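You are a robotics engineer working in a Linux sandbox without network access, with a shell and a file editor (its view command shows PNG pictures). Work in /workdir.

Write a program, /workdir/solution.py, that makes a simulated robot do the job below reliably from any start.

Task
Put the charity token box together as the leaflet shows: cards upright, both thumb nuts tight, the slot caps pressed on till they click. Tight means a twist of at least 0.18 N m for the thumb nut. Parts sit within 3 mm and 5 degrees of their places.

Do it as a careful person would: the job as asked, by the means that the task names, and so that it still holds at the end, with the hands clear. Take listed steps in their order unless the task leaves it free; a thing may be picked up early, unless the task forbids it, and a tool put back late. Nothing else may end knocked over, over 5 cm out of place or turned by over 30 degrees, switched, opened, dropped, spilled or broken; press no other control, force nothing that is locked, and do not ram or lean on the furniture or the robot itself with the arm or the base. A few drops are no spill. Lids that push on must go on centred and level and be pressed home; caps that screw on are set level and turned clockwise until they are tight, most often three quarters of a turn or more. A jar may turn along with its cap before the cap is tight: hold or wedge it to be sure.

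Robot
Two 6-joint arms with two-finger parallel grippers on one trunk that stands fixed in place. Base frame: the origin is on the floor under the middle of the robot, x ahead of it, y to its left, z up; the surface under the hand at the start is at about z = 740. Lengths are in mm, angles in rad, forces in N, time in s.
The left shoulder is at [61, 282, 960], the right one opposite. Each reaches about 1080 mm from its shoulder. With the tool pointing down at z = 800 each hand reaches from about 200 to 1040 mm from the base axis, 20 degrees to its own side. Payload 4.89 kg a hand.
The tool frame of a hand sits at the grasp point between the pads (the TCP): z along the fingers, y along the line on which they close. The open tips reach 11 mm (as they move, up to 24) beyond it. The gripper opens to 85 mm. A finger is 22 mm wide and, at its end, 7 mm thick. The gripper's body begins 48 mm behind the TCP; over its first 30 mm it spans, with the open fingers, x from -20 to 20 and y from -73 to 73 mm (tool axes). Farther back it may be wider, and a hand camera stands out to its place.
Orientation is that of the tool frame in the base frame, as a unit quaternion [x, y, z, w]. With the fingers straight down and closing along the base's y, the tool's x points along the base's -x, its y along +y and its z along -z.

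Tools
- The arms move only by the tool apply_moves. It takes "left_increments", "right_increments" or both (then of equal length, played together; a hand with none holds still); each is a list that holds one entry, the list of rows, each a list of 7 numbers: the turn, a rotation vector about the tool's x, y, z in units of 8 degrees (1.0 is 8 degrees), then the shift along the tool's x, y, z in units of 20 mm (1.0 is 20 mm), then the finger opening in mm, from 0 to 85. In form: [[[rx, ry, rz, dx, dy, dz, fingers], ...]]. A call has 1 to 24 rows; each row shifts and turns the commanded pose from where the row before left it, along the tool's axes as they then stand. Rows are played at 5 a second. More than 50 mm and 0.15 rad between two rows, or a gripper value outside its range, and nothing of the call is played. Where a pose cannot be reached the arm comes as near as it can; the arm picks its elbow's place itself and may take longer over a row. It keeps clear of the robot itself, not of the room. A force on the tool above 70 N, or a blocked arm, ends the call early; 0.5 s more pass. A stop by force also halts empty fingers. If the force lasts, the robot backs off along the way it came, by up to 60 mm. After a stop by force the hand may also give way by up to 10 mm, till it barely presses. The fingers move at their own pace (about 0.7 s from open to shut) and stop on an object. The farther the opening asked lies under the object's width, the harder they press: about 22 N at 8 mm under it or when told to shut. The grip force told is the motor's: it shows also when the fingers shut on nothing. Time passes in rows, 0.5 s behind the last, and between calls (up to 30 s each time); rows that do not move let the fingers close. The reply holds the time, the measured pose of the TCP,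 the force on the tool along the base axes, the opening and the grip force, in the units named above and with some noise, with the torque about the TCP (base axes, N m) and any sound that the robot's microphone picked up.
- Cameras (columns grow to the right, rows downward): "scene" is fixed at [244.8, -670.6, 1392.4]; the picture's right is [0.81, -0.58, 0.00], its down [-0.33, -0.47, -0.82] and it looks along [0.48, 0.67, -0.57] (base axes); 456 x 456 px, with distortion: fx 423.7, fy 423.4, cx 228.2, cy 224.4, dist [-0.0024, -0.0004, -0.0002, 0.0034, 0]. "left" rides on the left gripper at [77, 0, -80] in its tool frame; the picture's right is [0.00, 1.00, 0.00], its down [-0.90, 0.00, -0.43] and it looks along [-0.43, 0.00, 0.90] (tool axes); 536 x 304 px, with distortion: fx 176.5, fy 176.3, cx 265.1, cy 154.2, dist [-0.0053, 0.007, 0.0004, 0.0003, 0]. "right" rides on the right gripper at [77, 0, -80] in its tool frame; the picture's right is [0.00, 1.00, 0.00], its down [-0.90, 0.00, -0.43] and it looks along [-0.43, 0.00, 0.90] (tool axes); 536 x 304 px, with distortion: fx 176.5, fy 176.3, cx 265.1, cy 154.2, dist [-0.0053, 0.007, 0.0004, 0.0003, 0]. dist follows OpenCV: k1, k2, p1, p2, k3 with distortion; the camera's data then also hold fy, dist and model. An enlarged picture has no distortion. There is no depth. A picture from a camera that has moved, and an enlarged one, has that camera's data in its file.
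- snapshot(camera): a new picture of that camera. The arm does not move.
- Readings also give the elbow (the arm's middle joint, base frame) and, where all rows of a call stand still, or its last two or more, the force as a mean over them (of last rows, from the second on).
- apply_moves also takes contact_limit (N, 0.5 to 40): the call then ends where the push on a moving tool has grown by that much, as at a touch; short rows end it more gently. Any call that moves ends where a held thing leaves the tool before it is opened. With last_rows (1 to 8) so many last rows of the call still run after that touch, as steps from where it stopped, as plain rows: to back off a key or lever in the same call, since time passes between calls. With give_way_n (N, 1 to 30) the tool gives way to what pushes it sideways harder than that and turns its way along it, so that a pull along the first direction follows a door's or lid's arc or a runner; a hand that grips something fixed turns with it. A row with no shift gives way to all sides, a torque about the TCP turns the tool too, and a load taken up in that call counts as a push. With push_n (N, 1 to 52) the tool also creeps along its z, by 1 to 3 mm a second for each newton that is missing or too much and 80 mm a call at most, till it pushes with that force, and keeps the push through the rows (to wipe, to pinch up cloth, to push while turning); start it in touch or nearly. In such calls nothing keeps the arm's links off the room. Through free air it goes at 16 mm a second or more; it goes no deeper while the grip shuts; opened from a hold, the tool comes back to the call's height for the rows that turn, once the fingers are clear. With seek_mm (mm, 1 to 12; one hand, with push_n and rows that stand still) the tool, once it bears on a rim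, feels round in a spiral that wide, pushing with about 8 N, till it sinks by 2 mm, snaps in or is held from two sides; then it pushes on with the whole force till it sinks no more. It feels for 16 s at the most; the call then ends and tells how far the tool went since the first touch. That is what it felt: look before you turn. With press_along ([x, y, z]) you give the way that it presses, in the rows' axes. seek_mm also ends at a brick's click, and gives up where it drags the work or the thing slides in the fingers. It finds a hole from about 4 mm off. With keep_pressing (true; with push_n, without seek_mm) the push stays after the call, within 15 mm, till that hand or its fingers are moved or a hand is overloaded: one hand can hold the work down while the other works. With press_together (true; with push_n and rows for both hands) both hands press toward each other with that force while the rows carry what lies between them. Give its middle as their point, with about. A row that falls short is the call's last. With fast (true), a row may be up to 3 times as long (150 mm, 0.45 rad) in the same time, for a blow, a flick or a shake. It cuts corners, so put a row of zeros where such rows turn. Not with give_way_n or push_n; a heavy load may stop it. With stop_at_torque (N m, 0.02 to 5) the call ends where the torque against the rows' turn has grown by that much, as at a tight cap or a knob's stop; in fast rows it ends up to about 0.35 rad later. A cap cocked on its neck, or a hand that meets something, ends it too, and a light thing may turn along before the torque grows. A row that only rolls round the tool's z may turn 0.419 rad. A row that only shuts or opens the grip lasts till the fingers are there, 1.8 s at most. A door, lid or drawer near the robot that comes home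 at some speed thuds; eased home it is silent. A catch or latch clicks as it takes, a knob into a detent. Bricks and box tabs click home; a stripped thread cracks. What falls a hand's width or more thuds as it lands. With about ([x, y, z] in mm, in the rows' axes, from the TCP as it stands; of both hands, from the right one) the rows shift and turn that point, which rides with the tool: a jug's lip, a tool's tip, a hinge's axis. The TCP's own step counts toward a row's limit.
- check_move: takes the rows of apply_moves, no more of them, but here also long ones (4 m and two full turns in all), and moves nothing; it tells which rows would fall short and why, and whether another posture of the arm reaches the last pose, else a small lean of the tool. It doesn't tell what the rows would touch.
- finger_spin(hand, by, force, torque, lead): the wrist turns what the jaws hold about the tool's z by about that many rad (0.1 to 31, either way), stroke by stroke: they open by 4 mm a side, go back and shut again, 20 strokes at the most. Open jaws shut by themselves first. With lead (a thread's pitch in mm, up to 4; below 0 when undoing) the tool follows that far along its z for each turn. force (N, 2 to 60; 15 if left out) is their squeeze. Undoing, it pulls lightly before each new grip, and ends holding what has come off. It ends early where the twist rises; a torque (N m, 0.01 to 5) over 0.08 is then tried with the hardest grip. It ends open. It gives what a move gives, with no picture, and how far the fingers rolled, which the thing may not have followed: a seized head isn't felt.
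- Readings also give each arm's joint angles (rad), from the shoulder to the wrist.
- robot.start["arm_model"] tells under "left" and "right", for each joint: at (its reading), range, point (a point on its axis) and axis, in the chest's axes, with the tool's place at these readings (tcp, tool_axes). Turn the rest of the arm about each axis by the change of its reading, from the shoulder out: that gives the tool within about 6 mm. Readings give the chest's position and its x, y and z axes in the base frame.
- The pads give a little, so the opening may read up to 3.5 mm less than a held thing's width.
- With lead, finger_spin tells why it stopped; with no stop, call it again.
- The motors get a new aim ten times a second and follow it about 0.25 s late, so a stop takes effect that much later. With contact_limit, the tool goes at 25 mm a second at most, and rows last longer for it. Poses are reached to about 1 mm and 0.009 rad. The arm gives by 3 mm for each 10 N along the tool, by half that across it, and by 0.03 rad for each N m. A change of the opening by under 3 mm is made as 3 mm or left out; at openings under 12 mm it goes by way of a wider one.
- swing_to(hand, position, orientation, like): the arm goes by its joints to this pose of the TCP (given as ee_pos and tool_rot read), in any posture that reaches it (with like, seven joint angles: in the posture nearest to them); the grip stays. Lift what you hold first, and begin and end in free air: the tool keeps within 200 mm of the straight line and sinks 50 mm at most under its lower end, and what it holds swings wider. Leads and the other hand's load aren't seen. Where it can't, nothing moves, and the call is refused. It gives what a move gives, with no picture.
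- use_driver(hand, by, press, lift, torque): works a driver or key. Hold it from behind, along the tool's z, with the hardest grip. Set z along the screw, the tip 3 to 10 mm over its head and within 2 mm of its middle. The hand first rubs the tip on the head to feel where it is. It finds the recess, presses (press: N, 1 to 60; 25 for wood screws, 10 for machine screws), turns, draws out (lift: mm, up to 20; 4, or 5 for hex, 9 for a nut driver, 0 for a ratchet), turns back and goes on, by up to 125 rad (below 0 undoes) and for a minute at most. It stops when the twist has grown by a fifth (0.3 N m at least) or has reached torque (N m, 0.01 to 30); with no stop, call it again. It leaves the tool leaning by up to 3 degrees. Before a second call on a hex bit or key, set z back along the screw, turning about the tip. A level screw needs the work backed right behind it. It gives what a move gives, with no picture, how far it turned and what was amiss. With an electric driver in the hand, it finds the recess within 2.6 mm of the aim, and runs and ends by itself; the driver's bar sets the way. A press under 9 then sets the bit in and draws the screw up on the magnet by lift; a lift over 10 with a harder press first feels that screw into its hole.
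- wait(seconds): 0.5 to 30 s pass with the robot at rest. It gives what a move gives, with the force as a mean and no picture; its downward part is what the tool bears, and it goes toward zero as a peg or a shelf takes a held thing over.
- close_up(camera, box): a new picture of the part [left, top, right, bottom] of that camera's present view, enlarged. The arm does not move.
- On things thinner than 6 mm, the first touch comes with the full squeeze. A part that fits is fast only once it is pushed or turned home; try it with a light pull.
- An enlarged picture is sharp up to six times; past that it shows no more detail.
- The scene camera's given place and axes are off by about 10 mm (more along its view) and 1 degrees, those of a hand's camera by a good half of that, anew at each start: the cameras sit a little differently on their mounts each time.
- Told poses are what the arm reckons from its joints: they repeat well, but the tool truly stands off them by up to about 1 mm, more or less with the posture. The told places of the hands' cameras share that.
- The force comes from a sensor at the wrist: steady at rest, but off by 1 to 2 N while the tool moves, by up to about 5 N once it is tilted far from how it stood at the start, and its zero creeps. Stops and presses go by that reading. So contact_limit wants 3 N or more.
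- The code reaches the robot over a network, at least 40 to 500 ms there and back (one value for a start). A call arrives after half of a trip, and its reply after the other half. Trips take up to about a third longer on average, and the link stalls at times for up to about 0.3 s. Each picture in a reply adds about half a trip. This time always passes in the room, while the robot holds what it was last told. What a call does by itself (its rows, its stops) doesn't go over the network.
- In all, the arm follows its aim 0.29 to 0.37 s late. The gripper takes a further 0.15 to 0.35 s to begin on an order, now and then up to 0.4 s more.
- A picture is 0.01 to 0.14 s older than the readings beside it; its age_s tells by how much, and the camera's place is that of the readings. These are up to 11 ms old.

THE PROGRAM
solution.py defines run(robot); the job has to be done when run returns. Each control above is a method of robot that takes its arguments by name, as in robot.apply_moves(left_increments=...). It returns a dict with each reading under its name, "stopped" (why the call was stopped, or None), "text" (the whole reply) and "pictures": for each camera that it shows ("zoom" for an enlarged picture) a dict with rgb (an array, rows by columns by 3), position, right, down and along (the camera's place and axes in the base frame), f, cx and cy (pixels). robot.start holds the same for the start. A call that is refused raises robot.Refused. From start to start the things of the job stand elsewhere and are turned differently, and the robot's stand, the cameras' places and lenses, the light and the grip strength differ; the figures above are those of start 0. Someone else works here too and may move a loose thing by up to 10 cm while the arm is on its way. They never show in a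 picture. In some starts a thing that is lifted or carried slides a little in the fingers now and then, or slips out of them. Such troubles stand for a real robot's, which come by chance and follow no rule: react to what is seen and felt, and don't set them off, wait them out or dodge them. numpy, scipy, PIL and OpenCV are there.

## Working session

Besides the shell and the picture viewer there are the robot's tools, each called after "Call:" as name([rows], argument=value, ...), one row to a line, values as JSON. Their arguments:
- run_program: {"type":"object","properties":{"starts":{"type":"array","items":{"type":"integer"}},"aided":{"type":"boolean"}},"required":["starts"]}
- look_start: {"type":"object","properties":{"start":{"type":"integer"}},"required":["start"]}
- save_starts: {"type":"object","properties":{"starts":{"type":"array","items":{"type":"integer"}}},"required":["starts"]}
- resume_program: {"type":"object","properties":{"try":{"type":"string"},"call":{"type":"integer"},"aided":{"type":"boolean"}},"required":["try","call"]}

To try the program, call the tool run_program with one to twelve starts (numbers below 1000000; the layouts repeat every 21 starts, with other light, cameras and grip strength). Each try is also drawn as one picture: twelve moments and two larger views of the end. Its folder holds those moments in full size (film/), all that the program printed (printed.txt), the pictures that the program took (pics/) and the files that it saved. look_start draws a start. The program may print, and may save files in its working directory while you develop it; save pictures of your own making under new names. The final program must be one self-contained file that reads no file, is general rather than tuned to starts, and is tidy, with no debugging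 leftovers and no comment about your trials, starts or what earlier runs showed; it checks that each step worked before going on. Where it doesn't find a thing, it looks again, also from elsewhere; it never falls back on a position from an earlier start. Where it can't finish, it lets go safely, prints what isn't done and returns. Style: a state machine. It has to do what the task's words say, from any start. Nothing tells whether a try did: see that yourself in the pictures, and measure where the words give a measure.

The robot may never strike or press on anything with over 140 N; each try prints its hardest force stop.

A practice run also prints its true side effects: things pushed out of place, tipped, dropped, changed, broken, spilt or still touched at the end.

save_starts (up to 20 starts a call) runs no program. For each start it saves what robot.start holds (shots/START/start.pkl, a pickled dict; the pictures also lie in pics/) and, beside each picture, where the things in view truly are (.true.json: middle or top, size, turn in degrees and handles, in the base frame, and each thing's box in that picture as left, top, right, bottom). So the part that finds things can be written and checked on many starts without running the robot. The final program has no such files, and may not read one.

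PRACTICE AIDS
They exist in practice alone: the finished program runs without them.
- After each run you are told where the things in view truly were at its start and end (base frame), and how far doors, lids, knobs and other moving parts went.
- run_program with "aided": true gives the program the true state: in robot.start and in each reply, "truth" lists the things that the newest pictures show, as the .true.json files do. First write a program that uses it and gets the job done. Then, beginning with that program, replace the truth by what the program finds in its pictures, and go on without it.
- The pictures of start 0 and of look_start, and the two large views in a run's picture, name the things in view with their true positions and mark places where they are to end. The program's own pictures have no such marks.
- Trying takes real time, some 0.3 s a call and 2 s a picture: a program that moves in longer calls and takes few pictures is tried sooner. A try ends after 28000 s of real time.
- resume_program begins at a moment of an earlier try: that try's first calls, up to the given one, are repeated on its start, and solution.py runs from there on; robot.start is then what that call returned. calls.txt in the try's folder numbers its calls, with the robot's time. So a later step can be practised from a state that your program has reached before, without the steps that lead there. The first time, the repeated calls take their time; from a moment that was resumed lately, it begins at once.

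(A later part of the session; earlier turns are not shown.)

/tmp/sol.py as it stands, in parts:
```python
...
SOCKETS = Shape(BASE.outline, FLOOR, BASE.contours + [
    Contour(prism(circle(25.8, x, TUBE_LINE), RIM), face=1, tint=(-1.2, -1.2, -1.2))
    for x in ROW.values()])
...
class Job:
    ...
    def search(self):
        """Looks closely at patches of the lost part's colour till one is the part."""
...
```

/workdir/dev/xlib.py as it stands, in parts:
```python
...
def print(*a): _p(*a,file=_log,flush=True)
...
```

Call:
run_program(starts=[0,1,8,10,26,6,12,3,16,19], aided=true)

```text
start 0: the program ran to its end; ended at 943 s after 352 calls; force stops 0; side effects: none; picture: runs/020_start0/film.png
truly, at the start (base frame, mm): token tube middle [716.0, 369.0, 791.0], turned 16.0 degrees; token tube middle [913.0, 356.0, 791.0], turned -124.0 degrees; token tube middle [791.0, 441.0, 791.0], turned -11.0 degrees; top plate middle [773.0, 216.0, 746.0], turned -3.0 degrees; blue cause card middle [950.0, -248.0, 770.0], turned 28.0 degrees; yellow cause card middle [969.0, -285.0, 770.0], turned 28.0 degrees; red cause card middle [930.0, -211.0, 770.0], turned 28.0 degrees; thumb nut middle [842.0, -332.0, 748.0], turned -1.0 degrees; thumb nut middle [691.0, -64.0, 748.0], turned -151.0 degrees; blue slot cap middle [725.0, -210.0, 749.0], turned 37.0 degrees; yellow slot cap middle [933.0, -121.0, 749.0], turned 63.0 degrees; red slot cap middle [769.0, -434.0, 749.0], turned -8.0 degrees; token box base middle [797.0, 7.0, 809.0], turned -90.0 degrees
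truly, at the end (base frame, mm): token tube middle [815.0, -60.0, 809.0], turned -34.0 degrees; token tube middle [816.0, 75.0, 809.0], turned 177.0 degrees; token tube middle [815.0, 8.0, 809.0], turned -77.0 degrees; top plate middle [816.0, 8.0, 862.0], turned -90.0 degrees; blue cause card middle [753.0, 75.0, 783.0], turned -90.0 degrees; yellow cause card middle [753.0, 7.0, 783.0], turned 90.0 degrees; red cause card middle [754.0, -62.0, 783.0], turned 90.0 degrees; thumb nut middle [816.0, -128.0, 876.0], turned -7.0 degrees; thumb nut middle [815.0, 142.0, 876.0], turned -148.0 degrees; blue slot cap middle [816.0, 76.0, 872.0], turned 91.0 degrees; yellow slot cap middle [816.0, 8.0, 872.0], turned 91.0 degrees; red slot cap middle [816.0, -60.0, 872.0], turned 91.0 degrees
The token box is put together.

start 1: the program ran to its end; ended at 978 s after 385 calls; force stops 0; side effects: none; picture: runs/020_start1/film.png
truly, at the start (base frame, mm): token tube middle [1065.0, 437.0, 791.0], turned 173.0 degrees; token tube middle [819.0, 375.0, 791.0], turned -89.0 degrees; token tube middle [1006.0, 352.0, 791.0], turned -36.0 degrees; top plate middle [868.0, 246.0, 746.0], turned -5.0 degrees; blue cause card middle [842.0, -199.0, 770.0], turned -10.0 degrees; yellow cause card middle [835.0, -240.0, 770.0], turned -10.0 degrees; red cause card middle [849.0, -157.0, 770.0], turned -10.0 degrees; thumb nut middle [691.0, -341.0, 748.0], turned 69.0 degrees; thumb nut middle [634.0, -202.0, 748.0], turned -136.0 degrees; blue slot cap middle [921.0, -262.0, 749.0], turned 177.0 degrees; yellow slot cap middle [860.0, -395.0, 749.0], turned 32.0 degrees; red slot cap middle [774.0, -331.0, 749.0], turned -4.0 degrees; token box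 base middle [819.0, 48.0, 809.0], turned -97.0 degrees; card rack middle [842.0, -199.0, 748.0], turned -100.0 degrees
truly, at the end (base frame, mm): token tube middle [845.0, 114.0, 809.0], turned 86.0 degrees; token tube middle [828.0, -22.0, 809.0], turned -141.0 degrees; token tube middle [836.0, 46.0, 809.0], turned -103.0 degrees; top plate middle [836.0, 46.0, 862.0], turned -97.0 degrees; blue cause card middle [783.0, 121.0, 783.0], turned -97.0 degrees; yellow cause card middle [774.0, 52.0, 783.0], turned 83.0 degrees; red cause card middle [766.0, -14.0, 783.0], turned 83.0 degrees; thumb nut middle [820.0, -88.0, 876.0], turned 50.0 degrees; thumb nut middle [852.0, 180.0, 876.0], turned -117.0 degrees; blue slot cap middle [845.0, 113.0, 872.0], turned -96.0 degrees; yellow slot cap middle [836.0, 46.0, 872.0], turned 83.0 degrees; red slot cap middle [828.0, -22.0, 872.0], turned 84.0 degrees
The token box is put together.

start 8: the program ran to its end; ended at 801 s after 428 calls; force stops 0; side effects: none; picture: runs/020_start8/film.png
truly, at the start (base frame, mm): token tube middle [783.0, 412.0, 791.0], turned -104.0 degrees; token tube middle [1061.0, 414.0, 791.0], turned 2.0 degrees; token tube middle [901.0, 452.0, 791.0], turned 162.0 degrees; top plate middle [866.0, 304.0, 746.0], turned 1.0 degrees; blue cause card middle [892.0, -199.0, 770.0], turned 18.0 degrees; yellow cause card middle [905.0, -239.0, 770.0], turned 18.0 degrees; red cause card middle [879.0, -159.0, 770.0], turned 18.0 degrees; thumb nut middle [991.0, -61.0, 748.0], turned -173.0 degrees; thumb nut middle [1034.0, 106.0, 748.0], turned 162.0 degrees; blue slot cap middle [730.0, -264.0, 749.0], turned 59.0 degrees; yellow slot cap middle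 [904.0, -349.0, 749.0], turned 103.0 degrees; red slot cap middle [693.0, -133.0, 749.0], turned 170.0 degrees; card rack middle [892.0, -199.0, 748.0], turned -72.0 degrees; token box base middle [856.0, 95.0, 809.0], turned -93.0 degrees
truly, at the end (base frame, mm): token tube middle [871.0, 27.0, 809.0], turned -153.0 degrees; token tube middle [928.0, 143.0, 784.0], turned -96.0 degrees; token tube middle [874.0, 94.0, 809.0], turned 79.0 degrees; top plate middle [760.0, 117.0, 765.0], turned 46.0 degrees; blue cause card middle [811.0, 165.0, 783.0], turned 87.0 degrees; yellow cause card middle [815.0, 96.0, 783.0], turned 87.0 degrees; red cause card middle [812.0, 29.0, 783.0], turned 87.0 degrees; thumb nut middle [991.0, -61.0, 748.0], turned -173.0 degrees; thumb nut middle [720.0, 1.0, 748.0], turned 176.0 degrees; blue slot cap middle [730.0, -264.0, 749.0], turned 59.0 degrees; yellow slot cap middle [904.0, -349.0, 749.0], turned 103.0 degrees; red slot cap middle [693.0, -133.0, 749.0], turned 170.0 degrees
Can't go on: all tries at the top plate have failed
Not done: the top plate is not in its place; the left thumb nut is not in its place; the right thumb nut is not in its place; the blue cap is not in its place; the yellow cap is not in its place; the red cap is not in its place.

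start 10: the program ran to its end; ended at 1011 s after 484 calls; force stops 0; side effects: none; picture: runs/020_start10/film.png
truly, at the start (base frame, mm): token tube middle [963.0, 465.0, 791.0], turned -84.0 degrees; token tube middle [714.0, 586.0, 791.0], turned 78.0 degrees; token tube middle [653.0, 468.0, 791.0], turned 56.0 degrees; top plate middle [865.0, 387.0, 746.0], turned 2.0 degrees; blue cause card middle [825.0, -77.0, 770.0], turned 21.0 degrees; yellow cause card middle [840.0, -116.0, 770.0], turned 21.0 degrees; red cause card middle [810.0, -38.0, 770.0], turned 21.0 degrees; thumb nut middle [674.0, -94.0, 748.0], turned 149.0 degrees; thumb nut middle [988.0, -30.0, 748.0], turned -91.0 degrees; blue slot cap middle [928.0, 93.0, 749.0], turned 62.0 degrees; yellow slot cap middle [638.0, 125.0, 749.0], turned -50.0 degrees; red slot cap middle [963.0, -174.0, 749.0], turned 143.0 degrees; card rack middle [825.0, -77.0, 748.0], turned -69.0 degrees
truly, at the end (base frame, mm): token tube middle [800.0, 231.0, 809.0], turned -155.0 degrees; token tube middle [803.0, 162.0, 809.0], turned -8.0 degrees; token tube middle [804.0, 94.0, 809.0], turned 1.0 degrees; top plate middle [803.0, 162.0, 862.0], turned -88.0 degrees; blue cause card middle [739.0, 228.0, 783.0], turned -88.0 degrees; yellow cause card middle [741.0, 159.0, 783.0], turned 92.0 degrees; red cause card middle [743.0, 92.0, 783.0], turned -87.0 degrees; thumb nut middle [798.0, 296.0, 876.0], turned 156.0 degrees; thumb nut middle [807.0, 26.0, 876.0], turned 122.0 degrees; blue slot cap middle [801.0, 230.0, 872.0], turned -88.0 degrees; yellow slot cap middle [803.0, 162.0, 872.0], turned -87.0 degrees; red slot cap middle [806.0, 94.0, 872.0], turned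 -88.0 degrees
The token box is put together.

start 26: the program ran to its end; ended at 2379 s after 730 calls; force stops 0; side effects: none; picture: runs/020_start26/film.png
truly, at the start (base frame, mm): token tube middle [696.0, 596.0, 791.0], turned 10.0 degrees; token tube middle [956.0, 370.0, 791.0], turned -82.0 degrees; token tube middle [942.0, 530.0, 791.0], turned 179.0 degrees; top plate middle [688.0, 341.0, 746.0], turned 91.0 degrees; blue cause card middle [859.0, -71.0, 770.0], turned 2.0 degrees; yellow cause card middle [861.0, -113.0, 770.0], turned 2.0 degrees; red cause card middle [858.0, -29.0, 770.0], turned 2.0 degrees; thumb nut middle [767.0, -5.0, 748.0], turned 154.0 degrees; thumb nut middle [961.0, 302.0, 748.0], turned 128.0 degrees; blue slot cap middle [780.0, -239.0, 749.0], turned -34.0 degrees; yellow slot cap middle [1039.0, -167.0, 749.0], turned 121.0 degrees; red slot cap middle [981.0, 102.0, 749.0], turned -35.0 degrees; token box base middle [831.0, 208.0, 809.0], turned -85.0 degrees; card rack middle [859.0, -71.0, 748.0], turned -88.0 degrees
truly, at the end (base frame, mm): token tube middle [852.0, 143.0, 810.0], turned -57.0 degrees; token tube middle [841.0, 278.0, 810.0], turned -138.0 degrees; token tube middle [846.0, 210.0, 810.0], turned 109.0 degrees; top plate middle [847.0, 211.0, 862.0], turned -86.0 degrees; blue cause card middle [779.0, 274.0, 783.0], turned -85.0 degrees; yellow cause card middle [785.0, 206.0, 783.0], turned -86.0 degrees; red cause card middle [790.0, 137.0, 783.0], turned 94.0 degrees; thumb nut middle [836.0, 345.0, 876.0], turned 133.0 degrees; thumb nut middle [856.0, 76.0, 876.0], turned 93.0 degrees; blue slot cap middle [842.0, 279.0, 872.0], turned 94.0 degrees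; yellow slot cap middle [847.0, 211.0, 872.0], turned 94.0 degrees; red slot cap middle [852.0, 143.0, 872.0], turned -86.0 degrees
The token box is put together.

start 6: the program ran to its end; ended at 1634 s after 606 calls; force stops 0; side effects: none; picture: runs/020_start6/film.png
truly, at the start (base frame, mm): token tube middle [610.0, 330.0, 791.0], turned -162.0 degrees; token tube middle [805.0, 309.0, 791.0], turned -92.0 degrees; token tube middle [713.0, 407.0, 791.0], turned -134.0 degrees; top plate middle [943.0, 140.0, 746.0], turned -77.0 degrees; blue cause card middle [863.0, -187.0, 770.0], turned -1.0 degrees; yellow cause card middle [863.0, -229.0, 770.0], turned -1.0 degrees; red cause card middle [864.0, -145.0, 770.0], turned -1.0 degrees; thumb nut middle [642.0, -274.0, 748.0], turned -180.0 degrees; thumb nut middle [925.0, -61.0, 748.0], turned -14.0 degrees; blue slot cap middle [715.0, -236.0, 749.0], turned -46.0 degrees; yellow slot cap middle [709.0, -331.0, 749.0], turned 19.0 degrees; red slot cap middle [850.0, -357.0, 749.0], turned -27.0 degrees; token box base middle [793.0, 44.0, 809.0], turned -92.0 degrees; card rack middle [863.0, -187.0, 748.0], turned -91.0 degrees
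truly, at the end (base frame, mm): token tube middle [808.0, -23.0, 809.0], turned 142.0 degrees; token tube middle [814.0, 112.0, 809.0], turned -162.0 degrees; token tube middle [810.0, 44.0, 809.0], turned 151.0 degrees; top plate middle [812.0, 43.0, 862.0], turned -92.0 degrees; blue cause card middle [751.0, 115.0, 783.0], turned -93.0 degrees; yellow cause card middle [749.0, 46.0, 783.0], turned 88.0 degrees; red cause card middle [747.0, -22.0, 783.0], turned 87.0 degrees; thumb nut middle [816.0, 179.0, 876.0], turned -158.0 degrees; thumb nut middle [806.0, -91.0, 876.0], turned 103.0 degrees; blue slot cap middle [814.0, 111.0, 872.0], turned -92.0 degrees; yellow slot cap middle [812.0, 43.0, 872.0], turned 88.0 degrees; red slot cap middle [809.0, -25.0, 872.0], turned -92.0 degrees
The token box is put together.

start 12: the program ran to its end; ended at 1982 s after 477 calls; force stops 0; side effects: none; picture: runs/020_start12/film.png
truly, at the start (base frame, mm): token tube middle [672.0, 76.0, 791.0], turned 12.0 degrees; token tube middle [927.0, 124.0, 791.0], turned 22.0 degrees; token tube middle [868.0, 242.0, 791.0], turned -167.0 degrees; top plate middle [672.0, 288.0, 746.0], turned 98.0 degrees; blue cause card middle [752.0, -255.0, 770.0], turned 17.0 degrees; yellow cause card middle [764.0, -295.0, 770.0], turned 17.0 degrees; red cause card middle [740.0, -214.0, 770.0], turned 17.0 degrees; thumb nut middle [897.0, -111.0, 748.0], turned 41.0 degrees; thumb nut middle [626.0, -80.0, 748.0], turned 146.0 degrees; blue slot cap middle [927.0, -424.0, 749.0], turned -71.0 degrees; yellow slot cap middle [614.0, -173.0, 749.0], turned 90.0 degrees; red slot cap middle [607.0, -301.0, 749.0], turned 151.0 degrees; card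 rack middle [752.0, -255.0, 748.0], turned -73.0 degrees; token box base middle [789.0, -15.0, 809.0], turned -97.0 degrees
truly, at the end (base frame, mm): token tube middle [799.0, -86.0, 809.0], turned 27.0 degrees; token tube middle [815.0, 51.0, 809.0], turned -38.0 degrees; token tube middle [806.0, -17.0, 809.0], turned 136.0 degrees; top plate middle [807.0, -18.0, 862.0], turned -97.0 degrees; blue cause card middle [753.0, 58.0, 783.0], turned -97.0 degrees; yellow cause card middle [745.0, -10.0, 783.0], turned 83.0 degrees; red cause card middle [738.0, -77.0, 783.0], turned -96.0 degrees; thumb nut middle [822.0, 117.0, 876.0], turned 53.0 degrees; thumb nut middle [791.0, -151.0, 876.0], turned 86.0 degrees; blue slot cap middle [815.0, 50.0, 872.0], turned -97.0 degrees; yellow slot cap middle [807.0, -18.0, 872.0], turned 84.0 degrees; red slot cap middle [799.0, -85.0, 872.0], turned 84.0 degrees; card rack middle [752.0, -255.0, 748.0], turned -73.0 degrees
The token box is put together.

start 3: the program ran to its end; ended at 1089 s after 397 calls; force stops 0; side effects: none; picture: runs/020_start3/film.png
truly, at the start (base frame, mm): token tube middle [790.0, 352.0, 791.0], turned 73.0 degrees; token tube middle [931.0, 276.0, 791.0], turned 36.0 degrees; token tube middle [761.0, 257.0, 791.0], turned -92.0 degrees; top plate middle [803.0, 171.0, 746.0], turned 0.0 degrees; blue cause card middle [846.0, -315.0, 770.0], turned -35.0 degrees; yellow cause card middle [822.0, -350.0, 770.0], turned -35.0 degrees; red cause card middle [870.0, -281.0, 770.0], turned -35.0 degrees; thumb nut middle [640.0, -390.0, 748.0], turned -16.0 degrees; thumb nut middle [700.0, -215.0, 748.0], turned -179.0 degrees; blue slot cap middle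 [954.0, -113.0, 749.0], turned 103.0 degrees; yellow slot cap middle [696.0, -130.0, 749.0], turned 78.0 degrees; red slot cap middle [721.0, -346.0, 749.0], turned -177.0 degrees
truly, at the end (base frame, mm): token tube middle [841.0, -104.0, 809.0], turned 35.0 degrees; token tube middle [846.0, 34.0, 809.0], turned -28.0 degrees; token tube middle [843.0, -34.0, 809.0], turned -157.0 degrees; top plate middle [844.0, -35.0, 862.0], turned -92.0 degrees; blue cause card middle [784.0, 36.0, 783.0], turned -92.0 degrees; yellow cause card middle [782.0, -33.0, 783.0], turned 88.0 degrees; red cause card middle [779.0, -101.0, 783.0], turned 88.0 degrees; thumb nut middle [838.0, -170.0, 876.0], turned -10.0 degrees; thumb nut middle [849.0, 100.0, 876.0], turned 174.0 degrees; blue slot cap middle [846.0, 33.0, 872.0], turned 88.0 degrees; yellow slot cap middle [844.0, -35.0, 872.0], turned 88.0 degrees; red slot cap middle [841.0, -103.0, 872.0], turned -93.0 degrees
The token box is put together.

start 16: the program ran to its end; ended at 2029 s after 561 calls; force stops 0; side effects: none; picture: runs/020_start16/film.png
truly, at the start (base frame, mm): token tube middle [646.0, 159.0, 791.0], turned -60.0 degrees; token tube middle [690.0, 372.0, 791.0], turned 133.0 degrees; token tube middle [738.0, 289.0, 791.0], turned 93.0 degrees; top plate middle [952.0, 154.0, 746.0], turned 100.0 degrees; blue cause card middle [828.0, -223.0, 770.0], turned 9.0 degrees; yellow cause card middle [835.0, -264.0, 770.0], turned 9.0 degrees; red cause card middle [821.0, -181.0, 770.0], turned 9.0 degrees; thumb nut middle [682.0, -330.0, 748.0], turned 72.0 degrees; thumb nut middle [685.0, -165.0, 748.0], turned 69.0 degrees; blue slot cap middle [750.0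, -324.0, 749.0], turned -77.0 degrees; yellow slot cap middle [671.0, -461.0, 749.0], turned 174.0 degrees; red slot cap middle [1005.0, -289.0, 749.0], turned -119.0 degrees; token box base middle [786.0, 11.0, 809.0], turned -87.0 degrees; card rack middle [828.0, -223.0, 748.0], turned -81.0 degrees
truly, at the end (base frame, mm): token tube middle [803.0, 12.0, 809.0], turned -112.0 degrees; token tube middle [805.0, -57.0, 809.0], turned 85.0 degrees; token tube middle [801.0, 80.0, 809.0], turned 33.0 degrees; top plate middle [803.0, 11.0, 862.0], turned -88.0 degrees; blue cause card middle [738.0, 77.0, 783.0], turned -87.0 degrees; yellow cause card middle [741.0, 9.0, 783.0], turned 93.0 degrees; red cause card middle [744.0, -60.0, 783.0], turned -87.0 degrees; thumb nut middle [809.0, -123.0, 876.0], turned -6.0 degrees; thumb nut middle [797.0, 146.0, 876.0], turned 78.0 degrees; blue slot cap middle [800.0, 79.0, 872.0], turned -88.0 degrees; yellow slot cap middle [803.0, 11.0, 872.0], turned -87.0 degrees; red slot cap middle [806.0, -57.0, 872.0], turned -88.0 degrees
The token box is put together.

start 19: the program ran to its end; ended at 1190 s after 501 calls; force stops 0; side effects: none; picture: runs/020_start19/film.png
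truly, at the start (base frame, mm): token tube middle [714.0, 419.0, 791.0], turned -106.0 degrees; token tube middle [723.0, 252.0, 791.0], turned 159.0 degrees; token tube middle [902.0, 307.0, 791.0], turned 94.0 degrees; top plate middle [1008.0, 157.0, 746.0], turned -101.0 degrees; blue cause card middle [938.0, -193.0, 770.0], turned -8.0 degrees; yellow cause card middle [932.0, -234.0, 770.0], turned -8.0 degrees; red cause card middle [944.0, -151.0, 770.0], turned -8.0 degrees; thumb nut middle [638.0, -252.0, 748.0], turned -102.0 degrees; thumb nut middle [706.0, 19.0, 748.0], turned -86.0 degrees; blue slot cap middle [796.0, -328.0, 749.0], turned 41.0 degrees; yellow slot cap middle [850.0, -206.0, 749.0], turned 100.0 degrees; red slot cap middle [676.0, -174.0, 749.0], turned 35.0 degrees; token box base middle [820.0, 59.0, 809.0], turned -96.0 degrees
truly, at the end (base frame, mm): token tube middle [830.0, -10.0, 809.0], turned -166.0 degrees; token tube middle [837.0, 58.0, 809.0], turned 97.0 degrees; token tube middle [844.0, 125.0, 809.0], turned 36.0 degrees; top plate middle [838.0, 58.0, 862.0], turned -96.0 degrees; blue cause card middle [783.0, 131.0, 783.0], turned -96.0 degrees; yellow cause card middle [776.0, 64.0, 783.0], turned -96.0 degrees; red cause card middle [770.0, -4.0, 783.0], turned 84.0 degrees; thumb nut middle [824.0, -77.0, 876.0], turned -118.0 degrees; thumb nut middle [850.0, 192.0, 876.0], turned -98.0 degrees; blue slot cap middle [845.0, 126.0, 872.0], turned 85.0 degrees; yellow slot cap middle [838.0, 58.0, 872.0], turned 84.0 degrees; red slot cap middle [831.0, -9.0, 872.0], turned 83.0 degrees
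The token box is put together.
```

```bash
cd /workdir; grep -n -A70 "== top plate" runs/020_start8/log.txt | cut -c1-230 | head -110
```

```text
214:== top plate from [866.31 302.85 740.03] left lean 20/20 w 61 cost 91 cpu 0.1
215-  [locate] #242 t=389.4
216-    fit SOCKETS green #245 sup=0.72 at=[853.71  91.21 740.  ] d=[-1.98 -3.14 -0.  ] r=[-0.   -0.    0.42] TRUE-est=[ 2.3  3.8 -0.5] yaw-0.7 tilt0
217-  [find_box] #245 t=392.5
218-    fit SOCKETS green #251 sup=0.93 at=[855.59  94.24 740.  ] d=[-0.1  -0.11  0.  ] r=[ 0.   -0.    0.07] TRUE-est=[ 0.4  0.8 -0.5] yaw-0.3 tilt0
219-    fit SOCKETS green #251 sup=0.93 at=[855.59  94.24 740.  ] d=[-0. -0.  0.] r=[ 0. -0. -0.] TRUE-est=[ 0.4  0.8 -0.5] yaw-0.3 tilt0
220-    fit SOCKETS green #251 sup=0.93 at=[855.57  94.24 740.  ] d=[-0.43 -1.76  0.  ] r=[ 0.   0.  -2.7] TRUE-est=[ 0.4  0.8 -0.5] yaw-0.3 tilt0
221-    fit SOCKETS green #251 sup=0.93 at=[855.59  94.24 740.  ] d=[ 0.02 -0.    0.  ] r=[ 0.   -0.    0.01] TRUE-est=[ 0.4  0.8 -0.5] yaw-0.3 tilt0
222-    fit SOCKETS green #251 sup=0.65 at=[858.42 153.67 740.  ] d=[ 0.42 -8.33  0.  ] r=[-0.   -0.   -2.68] TRUE-est=[ -2.4 -58.7  -0.5] yaw-0.3 tilt0
223-    fit SOCKETS green #251 sup=0.66 at=[858.32 153.54 740.  ] d=[-0.11 -0.12  0.  ] r=[-0.   -0.    0.03] TRUE-est=[ -2.3 -58.5  -0.5] yaw-0.4 tilt0
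224:== top plate from [866.36 302.99 740.02] left lean 20/20 w 61 cost 91 cpu 0.0
225-  [locate] #251 t=403.8
226-    fit SOCKETS green #254 sup=0.75 at=[854.14  91.08 740.  ] d=[-1.45 -3.16 -0.  ] r=[-0.   -0.    0.32] TRUE-est=[ 1.9  3.9 -0.5] yaw-0.6 tilt0
227-  [pick] #254 t=408.4
228-    fit PLATE white #256 sup=1.00 at=[866.92 302.73 740.03] d=[ 0.45 -0.01  0.02] r=[-0.    0.    0.05] TRUE-est=[-0.9  1.3 -0. ] yaw-0.4 tilt0
229-    #258 apply_moves t=414.2 ['contact_limit'] p=[861.5, 302.6, 764.7] F=[0.6, -0.6, 0.7] T=[0.06, 0.12, 0.06] op=79.2 
230-  [carry] #259 t=415.5
231-    route 26 rows, heights [14, 56, 98, 140, 158, 151, 150, 155, 168] cpu 0.1
232-  [align] #261 t=422.3
233-    fit SOCKETS green #262 sup=0.71 at=[854.02  91.14 740.  ] d=[-1.57 -3.1  -0.  ] r=[-0.   -0.    0.23] TRUE-est=[ 2.   3.9 -0.5] yaw-0.5 tilt0
234-  [find_box] #262 t=422.3
235-    fit SOCKETS green #268 sup=0.33 at=[855.22  94.42 740.  ] d=[-0.37  0.18  0.  ] r=[-0.    0.   -0.22] TRUE-est=[ 0.8  0.6 -0.5] yaw-0.1 tilt0
236-    fit SOCKETS green #268 sup=0.33 at=[855.22  94.42 740.  ] d=[-0.  0.  0.] r=[-0.  0. -0.] TRUE-est=[ 0.8  0.6 -0.5] yaw-0.1 tilt0
237-    fit SOCKETS green #268 sup=0.33 at=[855.25  94.42 740.  ] d=[ 1.25 -1.58 -0.  ] r=[-0.    0.   -2.89] TRUE-est=[ 0.7  0.6 -0.5] yaw-0.1 tilt0
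238-    fit SOCKETS green #268 sup=0.33 at=[855.22  94.42 740.  ] d=[-0.03  0.    0.  ] r=[-0.    0.   -0.01] TRUE-est=[ 0.8  0.6 -0.5] yaw-0.1 tilt0
239-    fit SOCKETS green #268 sup=0.00 at=[854.  28. 740.] d=[0. 0. 0.] r=[0. 0. 0.] TRUE-est=[ 2.  67.  -0.5] yaw-3.0 tilt0
240-    fit SOCKETS green #268 sup=0.00 at=[854.  28. 740.] d=[0. 0. 0.] r=[0. 0. 0.] TRUE-est=[ 2.  67.  -0.5] yaw-3.0 tilt0
241-  [find_box] #268 t=432.0
242-    fit SOCKETS green #275 sup=0.08 at=[855.52  94.18 740.  ] d=[-0.07 -0.06  0.  ] r=[-0.   -0.   -0.06] TRUE-est=[ 0.5  0.8 -0.5] yaw-0.3 tilt0
243-    fit SOCKETS green #275 sup=0.08 at=[855.53  94.18 740.  ] d=[ 0. -0.  0.] r=[-0. -0.  0.] TRUE-est=[ 0.5  0.8 -0.5] yaw-0.3 tilt0
244-    fit SOCKETS green #275 sup=0.08 at=[855.54  94.17 740.  ] d=[-0.46  0.17  0.  ] r=[-0.   -0.   -2.74] TRUE-est=[ 0.5  0.8 -0.5] yaw-0.3 tilt0
245-    fit SOCKETS green #275 sup=0.08 at=[855.53  94.18 740.  ] d=[-0.01  0.    0.  ] r=[-0. -0. -0.] TRUE-est=[ 0.5  0.8 -0.5] yaw-0.3 tilt0
246-    fit SOCKETS green #275 sup=0.02 at=[861.21 167.93 740.  ] d=[ 5.21 -0.07  0.  ] r=[ 0.   -0.   -0.73] TRUE-est=[ -5.2 -72.9  -0.5] yaw-2.3 tilt0
247-    fit SOCKETS green #275 sup=0.03 at=[859.53 168.   740.  ] d=[-1.68  0.07 -0.  ] r=[-0.    0.   -1.67] TRUE-est=[ -3.5 -73.   -0.5] yaw-0.6 tilt0
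248-  [find_box] #275 t=448.5
249-    fit SOCKETS green #281 sup=0.22 at=[855.89  94.32 740.  ] d=[0.29 0.08 0.  ] r=[-0.    0.    0.06] TRUE-est=[ 0.1  0.7 -0.5] yaw-0.4 tilt0
250-    fit SOCKETS green #281 sup=0.22 at=[855.88  94.31 740.  ] d=[-0.01 -0.   -0.  ] r=[-0.  0. -0.] TRUE-est=[ 0.1  0.7 -0.5] yaw-0.4 tilt0
251-    fit SOCKETS green #281 sup=0.21 at=[855.85  94.31 740.  ] d=[-0.15 -5.69 -0.  ] r=[-0.    0.   -2.61] TRUE-est=[ 0.2  0.7 -0.5] yaw-0.4 tilt0
252-    fit SOCKETS green #281 sup=0.22 at=[855.88  94.31 740.  ] d=[ 0.03 -0.    0.  ] r=[-0.    0.   -0.02] TRUE-est=[ 0.1  0.7 -0.5] yaw-0.4 tilt0
253-    fit SOCKETS green #281 sup=0.00 at=[854.  30. 740.] d=[0. 0. 0.] r=[0. 0. 0.] TRUE-est=[ 2.  65.  -0.5] yaw-3.0 tilt0
254-    fit SOCKETS green #281 sup=0.00 at=[854.  30. 740.] d=[0. 0. 0.] r=[0. 0. 0.] TRUE-est=[ 2.  65.  -0.5] yaw-3.0 tilt0
255-  [find_box] #281 t=462.1
256-    fit SOCKETS green #287 sup=0.35 at=[855.66  94.48 740.  ] d=[ 0.07  0.24 -0.  ] r=[-0.    0.   -0.17] TRUE-est=[ 0.3  0.5 -0.5] yaw-0.1 tilt0
257-    fit SOCKETS green #287 sup=0.35 at=[855.66  94.48 740.  ] d=[ 0. -0. -0.] r=[-0.  0. -0.] TRUE-est=[ 0.3  0.5 -0.5] yaw-0.1 tilt0
258-    fit SOCKETS green #287 sup=0.33 at=[855.75  94.47 740.  ] d=[-0.25 -3.53 -0.  ] r=[-0.    0.   -2.85] TRUE-est=[ 0.3  0.5 -0.5] yaw-0.2 tilt0
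259-    fit SOCKETS green #287 sup=0.35 at=[855.66  94.48 740.  ] d=[-0.09  0.   -0.  ] r=[-0.    0.   -0.01] TRUE-est=[ 0.3  0.5 -0.5] yaw-0.1 tilt0
260-    fit SOCKETS green #287 sup=0.00 at=[854.  26. 740.] d=[0. 0. 0.] r=[0. 0. 0.] TRUE-est=[ 2.  69.  -0.5] yaw-3.0 tilt0
261-    fit SOCKETS green #287 sup=0.00 at=[854.  26. 740.] d=[0. 0. 0.] r=[0. 0. 0.] TRUE-est=[ 2.  69.  -0.5] yaw-3.0 tilt0
262-  [find_box] #287 t=475.6
263-    fit SOCKETS green #294 sup=0.09 at=[856.06  94.26 740.  ] d=[0.46 0.02 0.  ] r=[-0.   -0.    0.14] TRUE-est=[-0.1  0.7 -0.5] yaw-0.4 tilt0
264-    fit SOCKETS green #294 sup=0.09 at=[856.06  94.26 740.  ] d=[ 0. -0.  0.] r=[-0. -0. -0.] TRUE-est=[-0.1  0.7 -0.5] yaw-0.4 tilt0
265-    fit SOCKETS green #294 sup=0.09 at=[856.06  94.26 740.  ] d=[0.06 0.26 0.  ] r=[-0.   -0.   -2.55] TRUE-est=[-0.1  0.7 -0.5] yaw-0.4 tilt0
266-    fit SOCKETS green #294 sup=0.09 at=[856.06  94.26 740.  ] d=[-0.  0.  0.] r=[-0. -0. -0.] TRUE-est=[-0.1  0.7 -0.5] yaw-0.4 tilt0
267-    fit SOCKETS green #294 sup=0.00 at=[856. 152. 740.] d=[0. 0. 0.] r=[0. 0. 0.] TRUE-est=[  0.  -57.   -0.5] yaw-3.0 tilt0
268-    fit SOCKETS green #294 sup=0.00 at=[856. 152. 740.] d=[0. 0. 0.] r=[0. 0. 0.] TRUE-est=[  0.  -57.   -0.5] yaw-3.0 tilt0
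269-  [find_box] #294 t=492.1
270-    fit SOCKETS green #300 sup=0.28 at=[855.38  94.47 740.  ] d=[-0.21  0.23 -0.  ] r=[-0.    0.   -0.11] TRUE-est=[ 0.6  0.5 -0.5] yaw-0.2 tilt0
271-    fit SOCKETS green #300 sup=0.28 at=[855.39  94.46 740.  ] d=[ 0.01 -0.    0.  ] r=[-0.  0.  0.] TRUE-est=[ 0.6  0.5 -0.5] yaw-0.2 tilt0
272-    fit SOCKETS green #300 sup=0.26 at=[855.44  94.46 740.  ] d=[-0.56 -5.54 -0.  ] r=[-0.    0.   -2.77] TRUE-est=[ 0.6  0.5 -0.5] yaw-0.2 tilt0
273-    fit SOCKETS green #300 sup=0.28 at=[855.39  94.46 740.  ] d=[-0.06  0.   -0.  ] r=[-0.    0.   -0.02] TRUE-est=[ 0.6  0.5 -0.5] yaw-0.2 tilt0
274-    fit SOCKETS green #300 sup=0.00 at=[862. 164. 740.] d=[0. 0. 0.] r=[0. 0. 0.] TRUE-est=[ -6.  -69.   -0.5] yaw3.0 tilt0
275-    fit SOCKETS green #300 sup=0.00 at=[862. 164. 740.] d=[0. 0. 0.] r=[0. 0. 0.] TRUE-est=[ -6.  -69.   -0.5] yaw3.0 tilt0
276-  [find_box] #300 t=505.7
277-    #303 apply_moves t=515.1 [] p=[848.0, 96.0, 1051.6] F=[0.5, 0.1, -0.1] T=[0.0, 0.08, 0.03] op=49.2 heard: thud | stopped in row 15 (left hand): the held thing left the tool; the commanded pose is now the measured one
278-    fit SOCKETS green #306 sup=0.35 at=[855.23  94.28 740.  ] d=[-0.36  0.05 -0.  ] r=[-0.    0.   -0.27] TRUE-est=[ 0.8  0.7 -0.5] yaw-0.0 tilt0
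279-    fit SOCKETS green #306 sup=0.35 at=[855.22  94.28 740.  ] d=[-0.01  0.   -0.  ] r=[-0.  0. -0.] TRUE-est=[ 0.8  0.7 -0.5] yaw-0.0 tilt0
280-    fit SOCKETS green #306 sup=0.33 at=[855.29  94.29 740.  ] d=[ 1.29  0.29 -0.  ] r=[-0.    0.   -2.93] TRUE-est=[ 0.7  0.7 -0.5] yaw-0.1 tilt0
281-    fit SOCKETS green #306 sup=0.35 at=[855.22  94.28 740.  ] d=[-0.07 -0.01 -0.  ] r=[-0.    0.   -0.03] TRUE-est=[ 0.8  0.7 -0.5] yaw-0.0 tilt0
282-    fit SOCKETS green #306 sup=0.07 at=[857.53 180.42 740.  ] d=[-4.47  0.42 -0.  ] r=[-0.   -0.    0.64] TRUE-est=[ -1.5 -85.4  -0.5] yaw2.4 tilt0
283-    fit SOCKETS green #306 sup=0.07 at=[857.53 180.42 740.  ] d=[-0.01  0.   -0.  ] r=[ 0. -0. -0.] TRUE-est=[ -1.5 -85.4  -0.5] yaw2.4 tilt0
284-  [find_box] #306 t=519.0
285-    fit SOCKETS green #313 sup=0.09 at=[855.69  94.24 740.  ] d=[ 0.1 -0.   0. ] r=[-0.   -0.   -0.05] TRUE-est=[ 0.3  0.8 -0.5] yaw-0.3 tilt0
286-    fit SOCKETS green #313 sup=0.09 at=[855.69  94.23 740.  ] d=[ 0. -0.  0.] r=[-0. -0.  0.] TRUE-est=[ 0.3  0.8 -0.5] yaw-0.3 tilt0
287-    fit SOCKETS green #313 sup=0.09 at=[855.69  94.23 740.  ] d=[-0.31  0.23  0.  ] r=[-0.   -0.   -2.74] TRUE-est=[ 0.3  0.8 -0.5] yaw-0.3 tilt0
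288-    fit SOCKETS green #313 sup=0.09 at=[855.69  94.24 740.  ] d=[-0.  0.  0.] r=[-0. -0. -0.] TRUE-est=[ 0.3  0.8 -0.5] yaw-0.3 tilt0
289-    fit SOCKETS green #313 sup=0.02 at=[849.92 -15.94 740.  ] d=[-2.08  0.06 -0.  ] r=[ 0.   -0.   -1.67] TRUE-est=[  6.1 110.9  -0.5] yaw-1.3 tilt0
290-    fit SOCKETS green #313 sup=0.02 at=[850.54 -15.97 740.  ] d=[ 0.62 -0.03  0.  ] r=[ 0.    0.   -1.21] TRUE-est=[  5.5 111.   -0.5] yaw-0.1 tilt0
291-  [find_box] #313 t=535.4
292-    fit SOCKETS green #319 sup=0.26 at=[855.27  94.37 740.  ] d=[-0.32  0.13 -0.  ] r=[ 0.    0.   -0.16] TRUE-est=[ 0.7  0.6 -0.5] yaw-0.1 tilt0
293-    fit SOCKETS green #319 sup=0.26 at=[855.27  94.37 740.  ] d=[-0.  0. -0.] r=[ 0. -0. -0.] TRUE-est=[ 0.7  0.6 -0.5] yaw-0.1 tilt0
294-    fit SOCKETS green #319 sup=0.26 at=[855.3   94.36 740.  ] d=[-0.7   0.36 -0.  ] r=[ 0.    0.   -2.84] TRUE-est=[ 0.7  0.6 -0.5] yaw-0.2 tilt0
```

View /workdir/runs/020_start8/film.png

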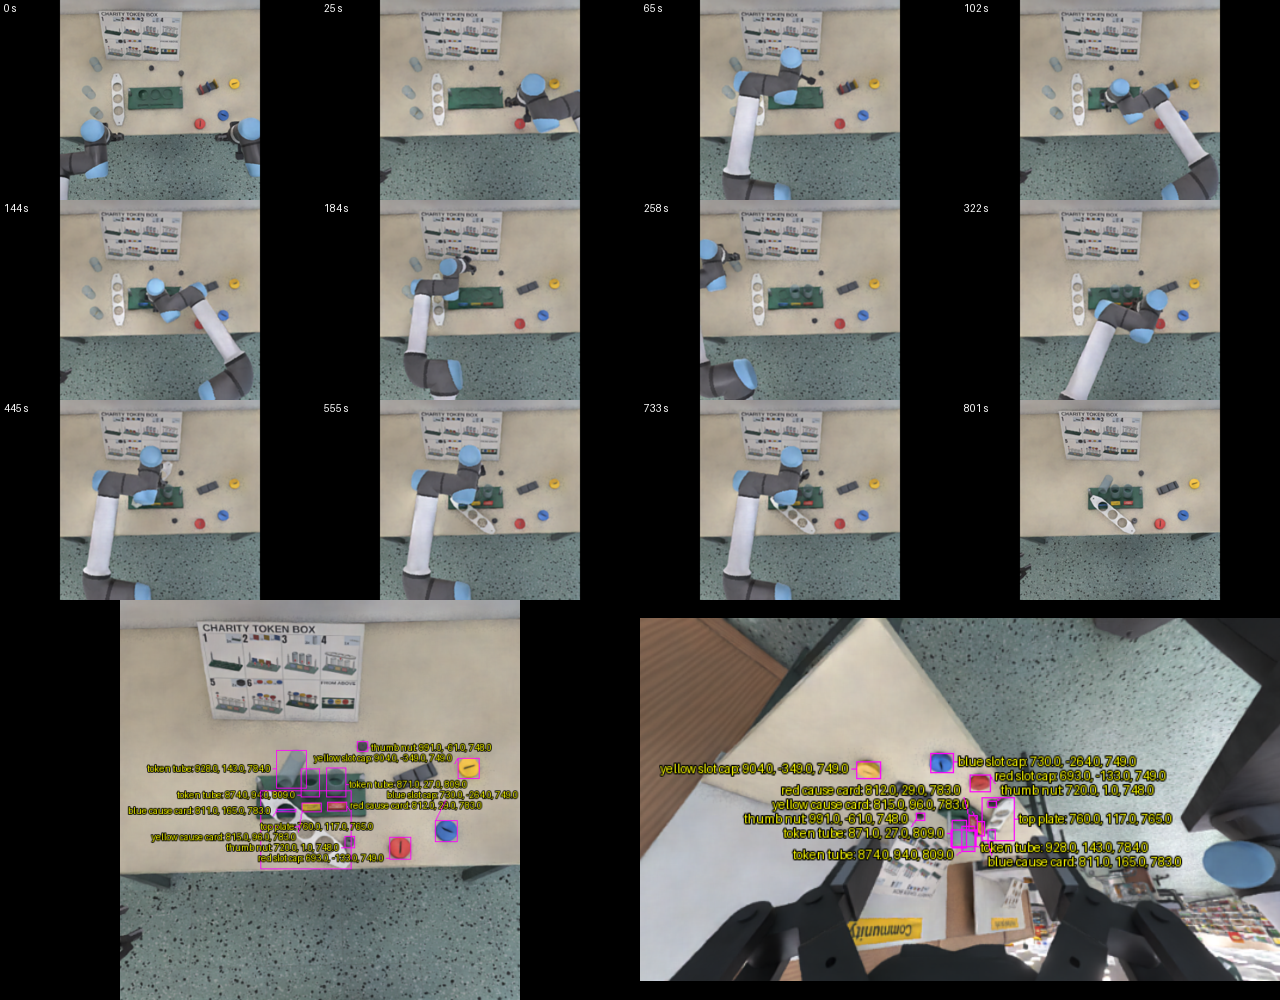

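```bash
cd /workdir; cat > dev/st.py <<'E'
"per run: the states that were not routine"
import re,glob,sys
for f in sorted(glob.glob(f'/workdir/runs/{sys.argv[1]}*/log.txt')):
    out=[]; cur=None
    for l in open(f):
        if l.startswith('=='):
            w=l.split(' from ')[0].split(' to ')[0].split(' cpu')[0][3:].replace('tube behind the','T').replace(' card','' if 'behind' in l else ' card').replace('thumb ',''); cur=[w]; out.append(cur)
        m=re.match(r'  \[(\w+)\]',l)
        if m and cur: cur.append(m.group(1))
        if cur and 'left the tool' in l: cur.append('SLIP')
        if cur and 'seek_mm' in l: cur.append('seek')
        if cur and 'MOVED' in l: cur.append('MOVED')
        if cur and 'fit SOCKETS' in l and cur[-1]=='check': cur.append('recheck')
        if cur and re.search('force on the tool (above|over|exceed)|blocked',l): cur.append('FORCE')
        if 'Traceback' in l: out.append(['CRASH'])
    ok={'locate pick carry align insert check','locate pick carry align insert tighten check','locate pick carry align insert check press','locate pick carry set_down','locate pick carry align insert check press finish','locate pick unscrew carry set_down'}
    s='; '.join(c[0]+': '+' '.join(c[1:]).replace('locate pick carry','lpc').replace('align insert','ai') for c in out if ' '.join(c[1:]) not in ok)
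    print(f.split('/')[-2],'|',s[:int(sys.argv[2]) if len(sys.argv)>2 else 900])
E
python3 dev/st.py 020; python3 - <<'E'
import re,glob,numpy as np
for f in sorted(glob.glob('runs/020*/log.txt')):
    st=None; R=[]
    for l in open(f):
        m=re.match(r'  \[(\w+)\]',l)
        if m: st=m.group(1); first=True
        m=re.match(r'    fit SOCKETS .*sup=(\S+).* d=\[(.*?)\] r=\[(.*?)\]',l)
        if m and first and st in('locate','align'):
            first=False; R.append([float(m.group(1)),np.abs(np.array(m.group(2).split(),float)).max(),abs(float(m.group(3).split()[2]))])
    R=np.array(R); print(f[5:17],len(R),'sup',np.sort(R[:,0])[[0,1,2,len(R)//2]],'d',np.sort(R[:,1])[[len(R)//2,-3,-2,-1]],'r',R[:,2].max())
E
grep -h "^END" runs/020*/log.txt | cut -c1-70
```

```text
020_start0 | T yellow: locate find_box; T blue: locate find_box; top plate: locate MOVED find_box; left nut: locate MOVED pick carry align find_box carry ai seek tighten check; blue cap: locate find_box; yellow cap: lpc ai seek check press; red cap: lpc ai check press finish seek
020_start1 | yellow card: locate MOVED pick carry align find_box carry ai check; left nut: lpc ai seek tighten check; blue cap: locate pick scan search; blue cap: locate find_box; yellow cap: locate find_box; red cap: lpc ai check press finish seek
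020_start10 | red card: lpc ai ai ai ai ai ai ai ai ai ai ai ai ai ai ai ai ai ai ai ai ai check; T yellow: lpc align find_box carry ai check; T blue: lpc align find_box carry ai check; top plate: lpc align find_box find_box carry ai check; left nut: locate find_box; left nut: lpc ai seek tighten check; red cap: lpc ai check press finish seek
020_start12 | blue card: lpc ai ai check; left nut: lpc ai seek tighten check; blue cap: lpc ai check press reverse_plate; RELAY NUT black: locate find_box; red cap: lpc ai check press finish seek
020_start16 | yellow card: lpc ai ai check; red card: lpc ai ai ai ai ai ai ai ai ai check; right nut: lpc ai seek tighten check; blue cap: locate find_box; blue cap: locate pick scan search; blue cap: lpc ai check press reverse_plate; RELAY CAP blue: locate MOVED; RELAY NUT black: locate pick unscrew carry SLIP scan search; left nut: lpc ai seek tighten check; right nut: lpc ai seek tighten check; blue cap: lpc ai seek check press; red cap: lpc ai check press finish seek
020_start19 | blue card: locate find_box; yellow card: lpc SLIP scan search; RELAY CARD yellow: lpc set_down scan search; red card: lpc align find_box carry ai check; T yellow: lpc align find_box carry ai check; T blue: lpc align find_box carry ai check; RELAY PLATE white: locate find_box; top plate: lpc align find_box find_box carry ai check; left nut: lpc ai seek tighten check; right nut: locate find_box; right nut: lpc align find_box carry ai tighten check; blue cap: locate find_box; blue cap: lpc align find_box carry ai check press; yellow cap: locate find_box; yellow cap: lpc align find_box carry ai check press; red cap: locate find_box; red cap: lpc align find_box carry ai check press finish seek
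020_start26 | T red: lpc align find_box carry ai check; T yellow: locate find_box; T yellow: lpc align find_box carry ai check; T blue: locate find_box; T blue: lpc align find_box carry ai check; top plate: locate find_box; top plate: lpc align find_box carry ai check; left nut: locate find_box; left nut: lpc align find_box carry ai seek tighten check; right nut: locate find_box; blue cap: locate find_box; blue cap: lpc align find_box carry ai check press reverse_plate; RELAY CAP blue: locate find_box; RELAY NUT black: locate find_box; RELAY NUT black: locate find_box; top plate: locate find_box; top plate: lpc align find_box carry ai check; left nut: locate find_box; left nut: lpc align find_box carry ai tighten check; right nut: locate find_box; right nut: lpc align find_box carry ai seek tighten check recheck; blue cap: locate find_box; blue cap: lpc align find_box carry ai check press; yellow cap:
020_start3 | yellow card: lpc ai ai check; top plate: locate find_box; top plate: lpc align find_box carry ai check; right nut: locate find_box; right nut: lpc ai seek tighten check; yellow cap: lpc align find_box carry ai check press; red cap: locate find_box; red cap: lpc align find_box carry ai check press finish seek
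020_start6 | blue card: lpc ai ai check; top plate: lpc ai seek ai seek ai seek ai seek ai seek ai seek ai seek ai seek ai seek ai seek ai seek check recheck scan search survey search survey search; RELAY NUT black: locate find_box; RELAY NUT black: lpc SLIP scan search; right nut: locate find_box; right nut: lpc align find_box carry ai tighten check; yellow cap: locate find_box; red cap: locate find_box; red cap: lpc ai check press finish seek
020_start8 | blue card: lpc ai ai check; T blue: locate MOVED pick carry SLIP scan search; RELAY TUBE clear: locate MOVED find_box; T blue: locate MOVED pick carry ai check; top plate: locate find_box; top plate: lpc align find_box find_box find_box find_box find_box find_box find_box SLIP find_box find_box find_box find_box find_box find_box find_box find_box find_box find_box find_box find_box find_box find_box find_box find_box find_box find_box find_box find_box finish
020_start0/l 29 sup [0.4  0.43 0.45 0.53] d [1.71 2.23 2.3  2.53] r 0.79
020_start1/l 30 sup [0.5  0.53 0.54 0.61] d [0.6  2.15 2.27 2.54] r 1.16
020_start10/ 49 sup [0.48 0.49 0.51 0.63] d [0.4  5.48 5.53 5.64] r 0.8
020_start12/ 37 sup [0.51 0.54 0.55 0.69] d [0.71 1.15 1.18 4.31] r 0.58
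020_start16/ 47 sup [0.58 0.59 0.6  0.71] d [1.03 1.88 2.21 2.25] r 0.5
020_start19/ 41 sup [0.49 0.51 0.52 0.65] d [2.29 5.81 5.84 5.93] r 0.56
020_start26/ 63 sup [0.39 0.47 0.49 0.59] d [5.67 6.54 6.68 6.79] r 0.93
020_start3/l 33 sup [0.53 0.54 0.58 0.66] d [1.3  3.82 3.86 3.87] r 0.85
020_start6/l 44 sup [0.55 0.55 0.56 0.62] d [1.26 3.46 3.5  3.56] r 0.52
020_start8/l 21 sup [0.5  0.51 0.51 0.63] d [1.8  3.1  3.14 3.16] r 0.74
END t=942.6 calls=352 views=118 real=2208 cpu=27 undone=[]
END t=977.7 calls=385 views=125 real=2244 cpu=29 undone=[]
END t=1011.2 calls=484 views=158 real=2477 cpu=28 undone=[]
END t=1981.6 calls=477 views=137 real=4565 cpu=29 undone=[]
END t=2029.3 calls=561 views=169 real=4749 cpu=36 undone=[]
END t=1189.8 calls=501 views=182 real=2709 cpu=37 undone=[]
END t=2378.5 calls=730 views=263 real=5205 cpu=56 undone=[]
END t=1088.9 calls=397 views=131 real=2461 cpu=27 undone=[]
END t=1634.2 calls=606 views=211 real=3506 cpu=54 undone=[]
END t=801.2 calls=428 views=173 real=1622 cpu=40 undone=['top plate', 
```

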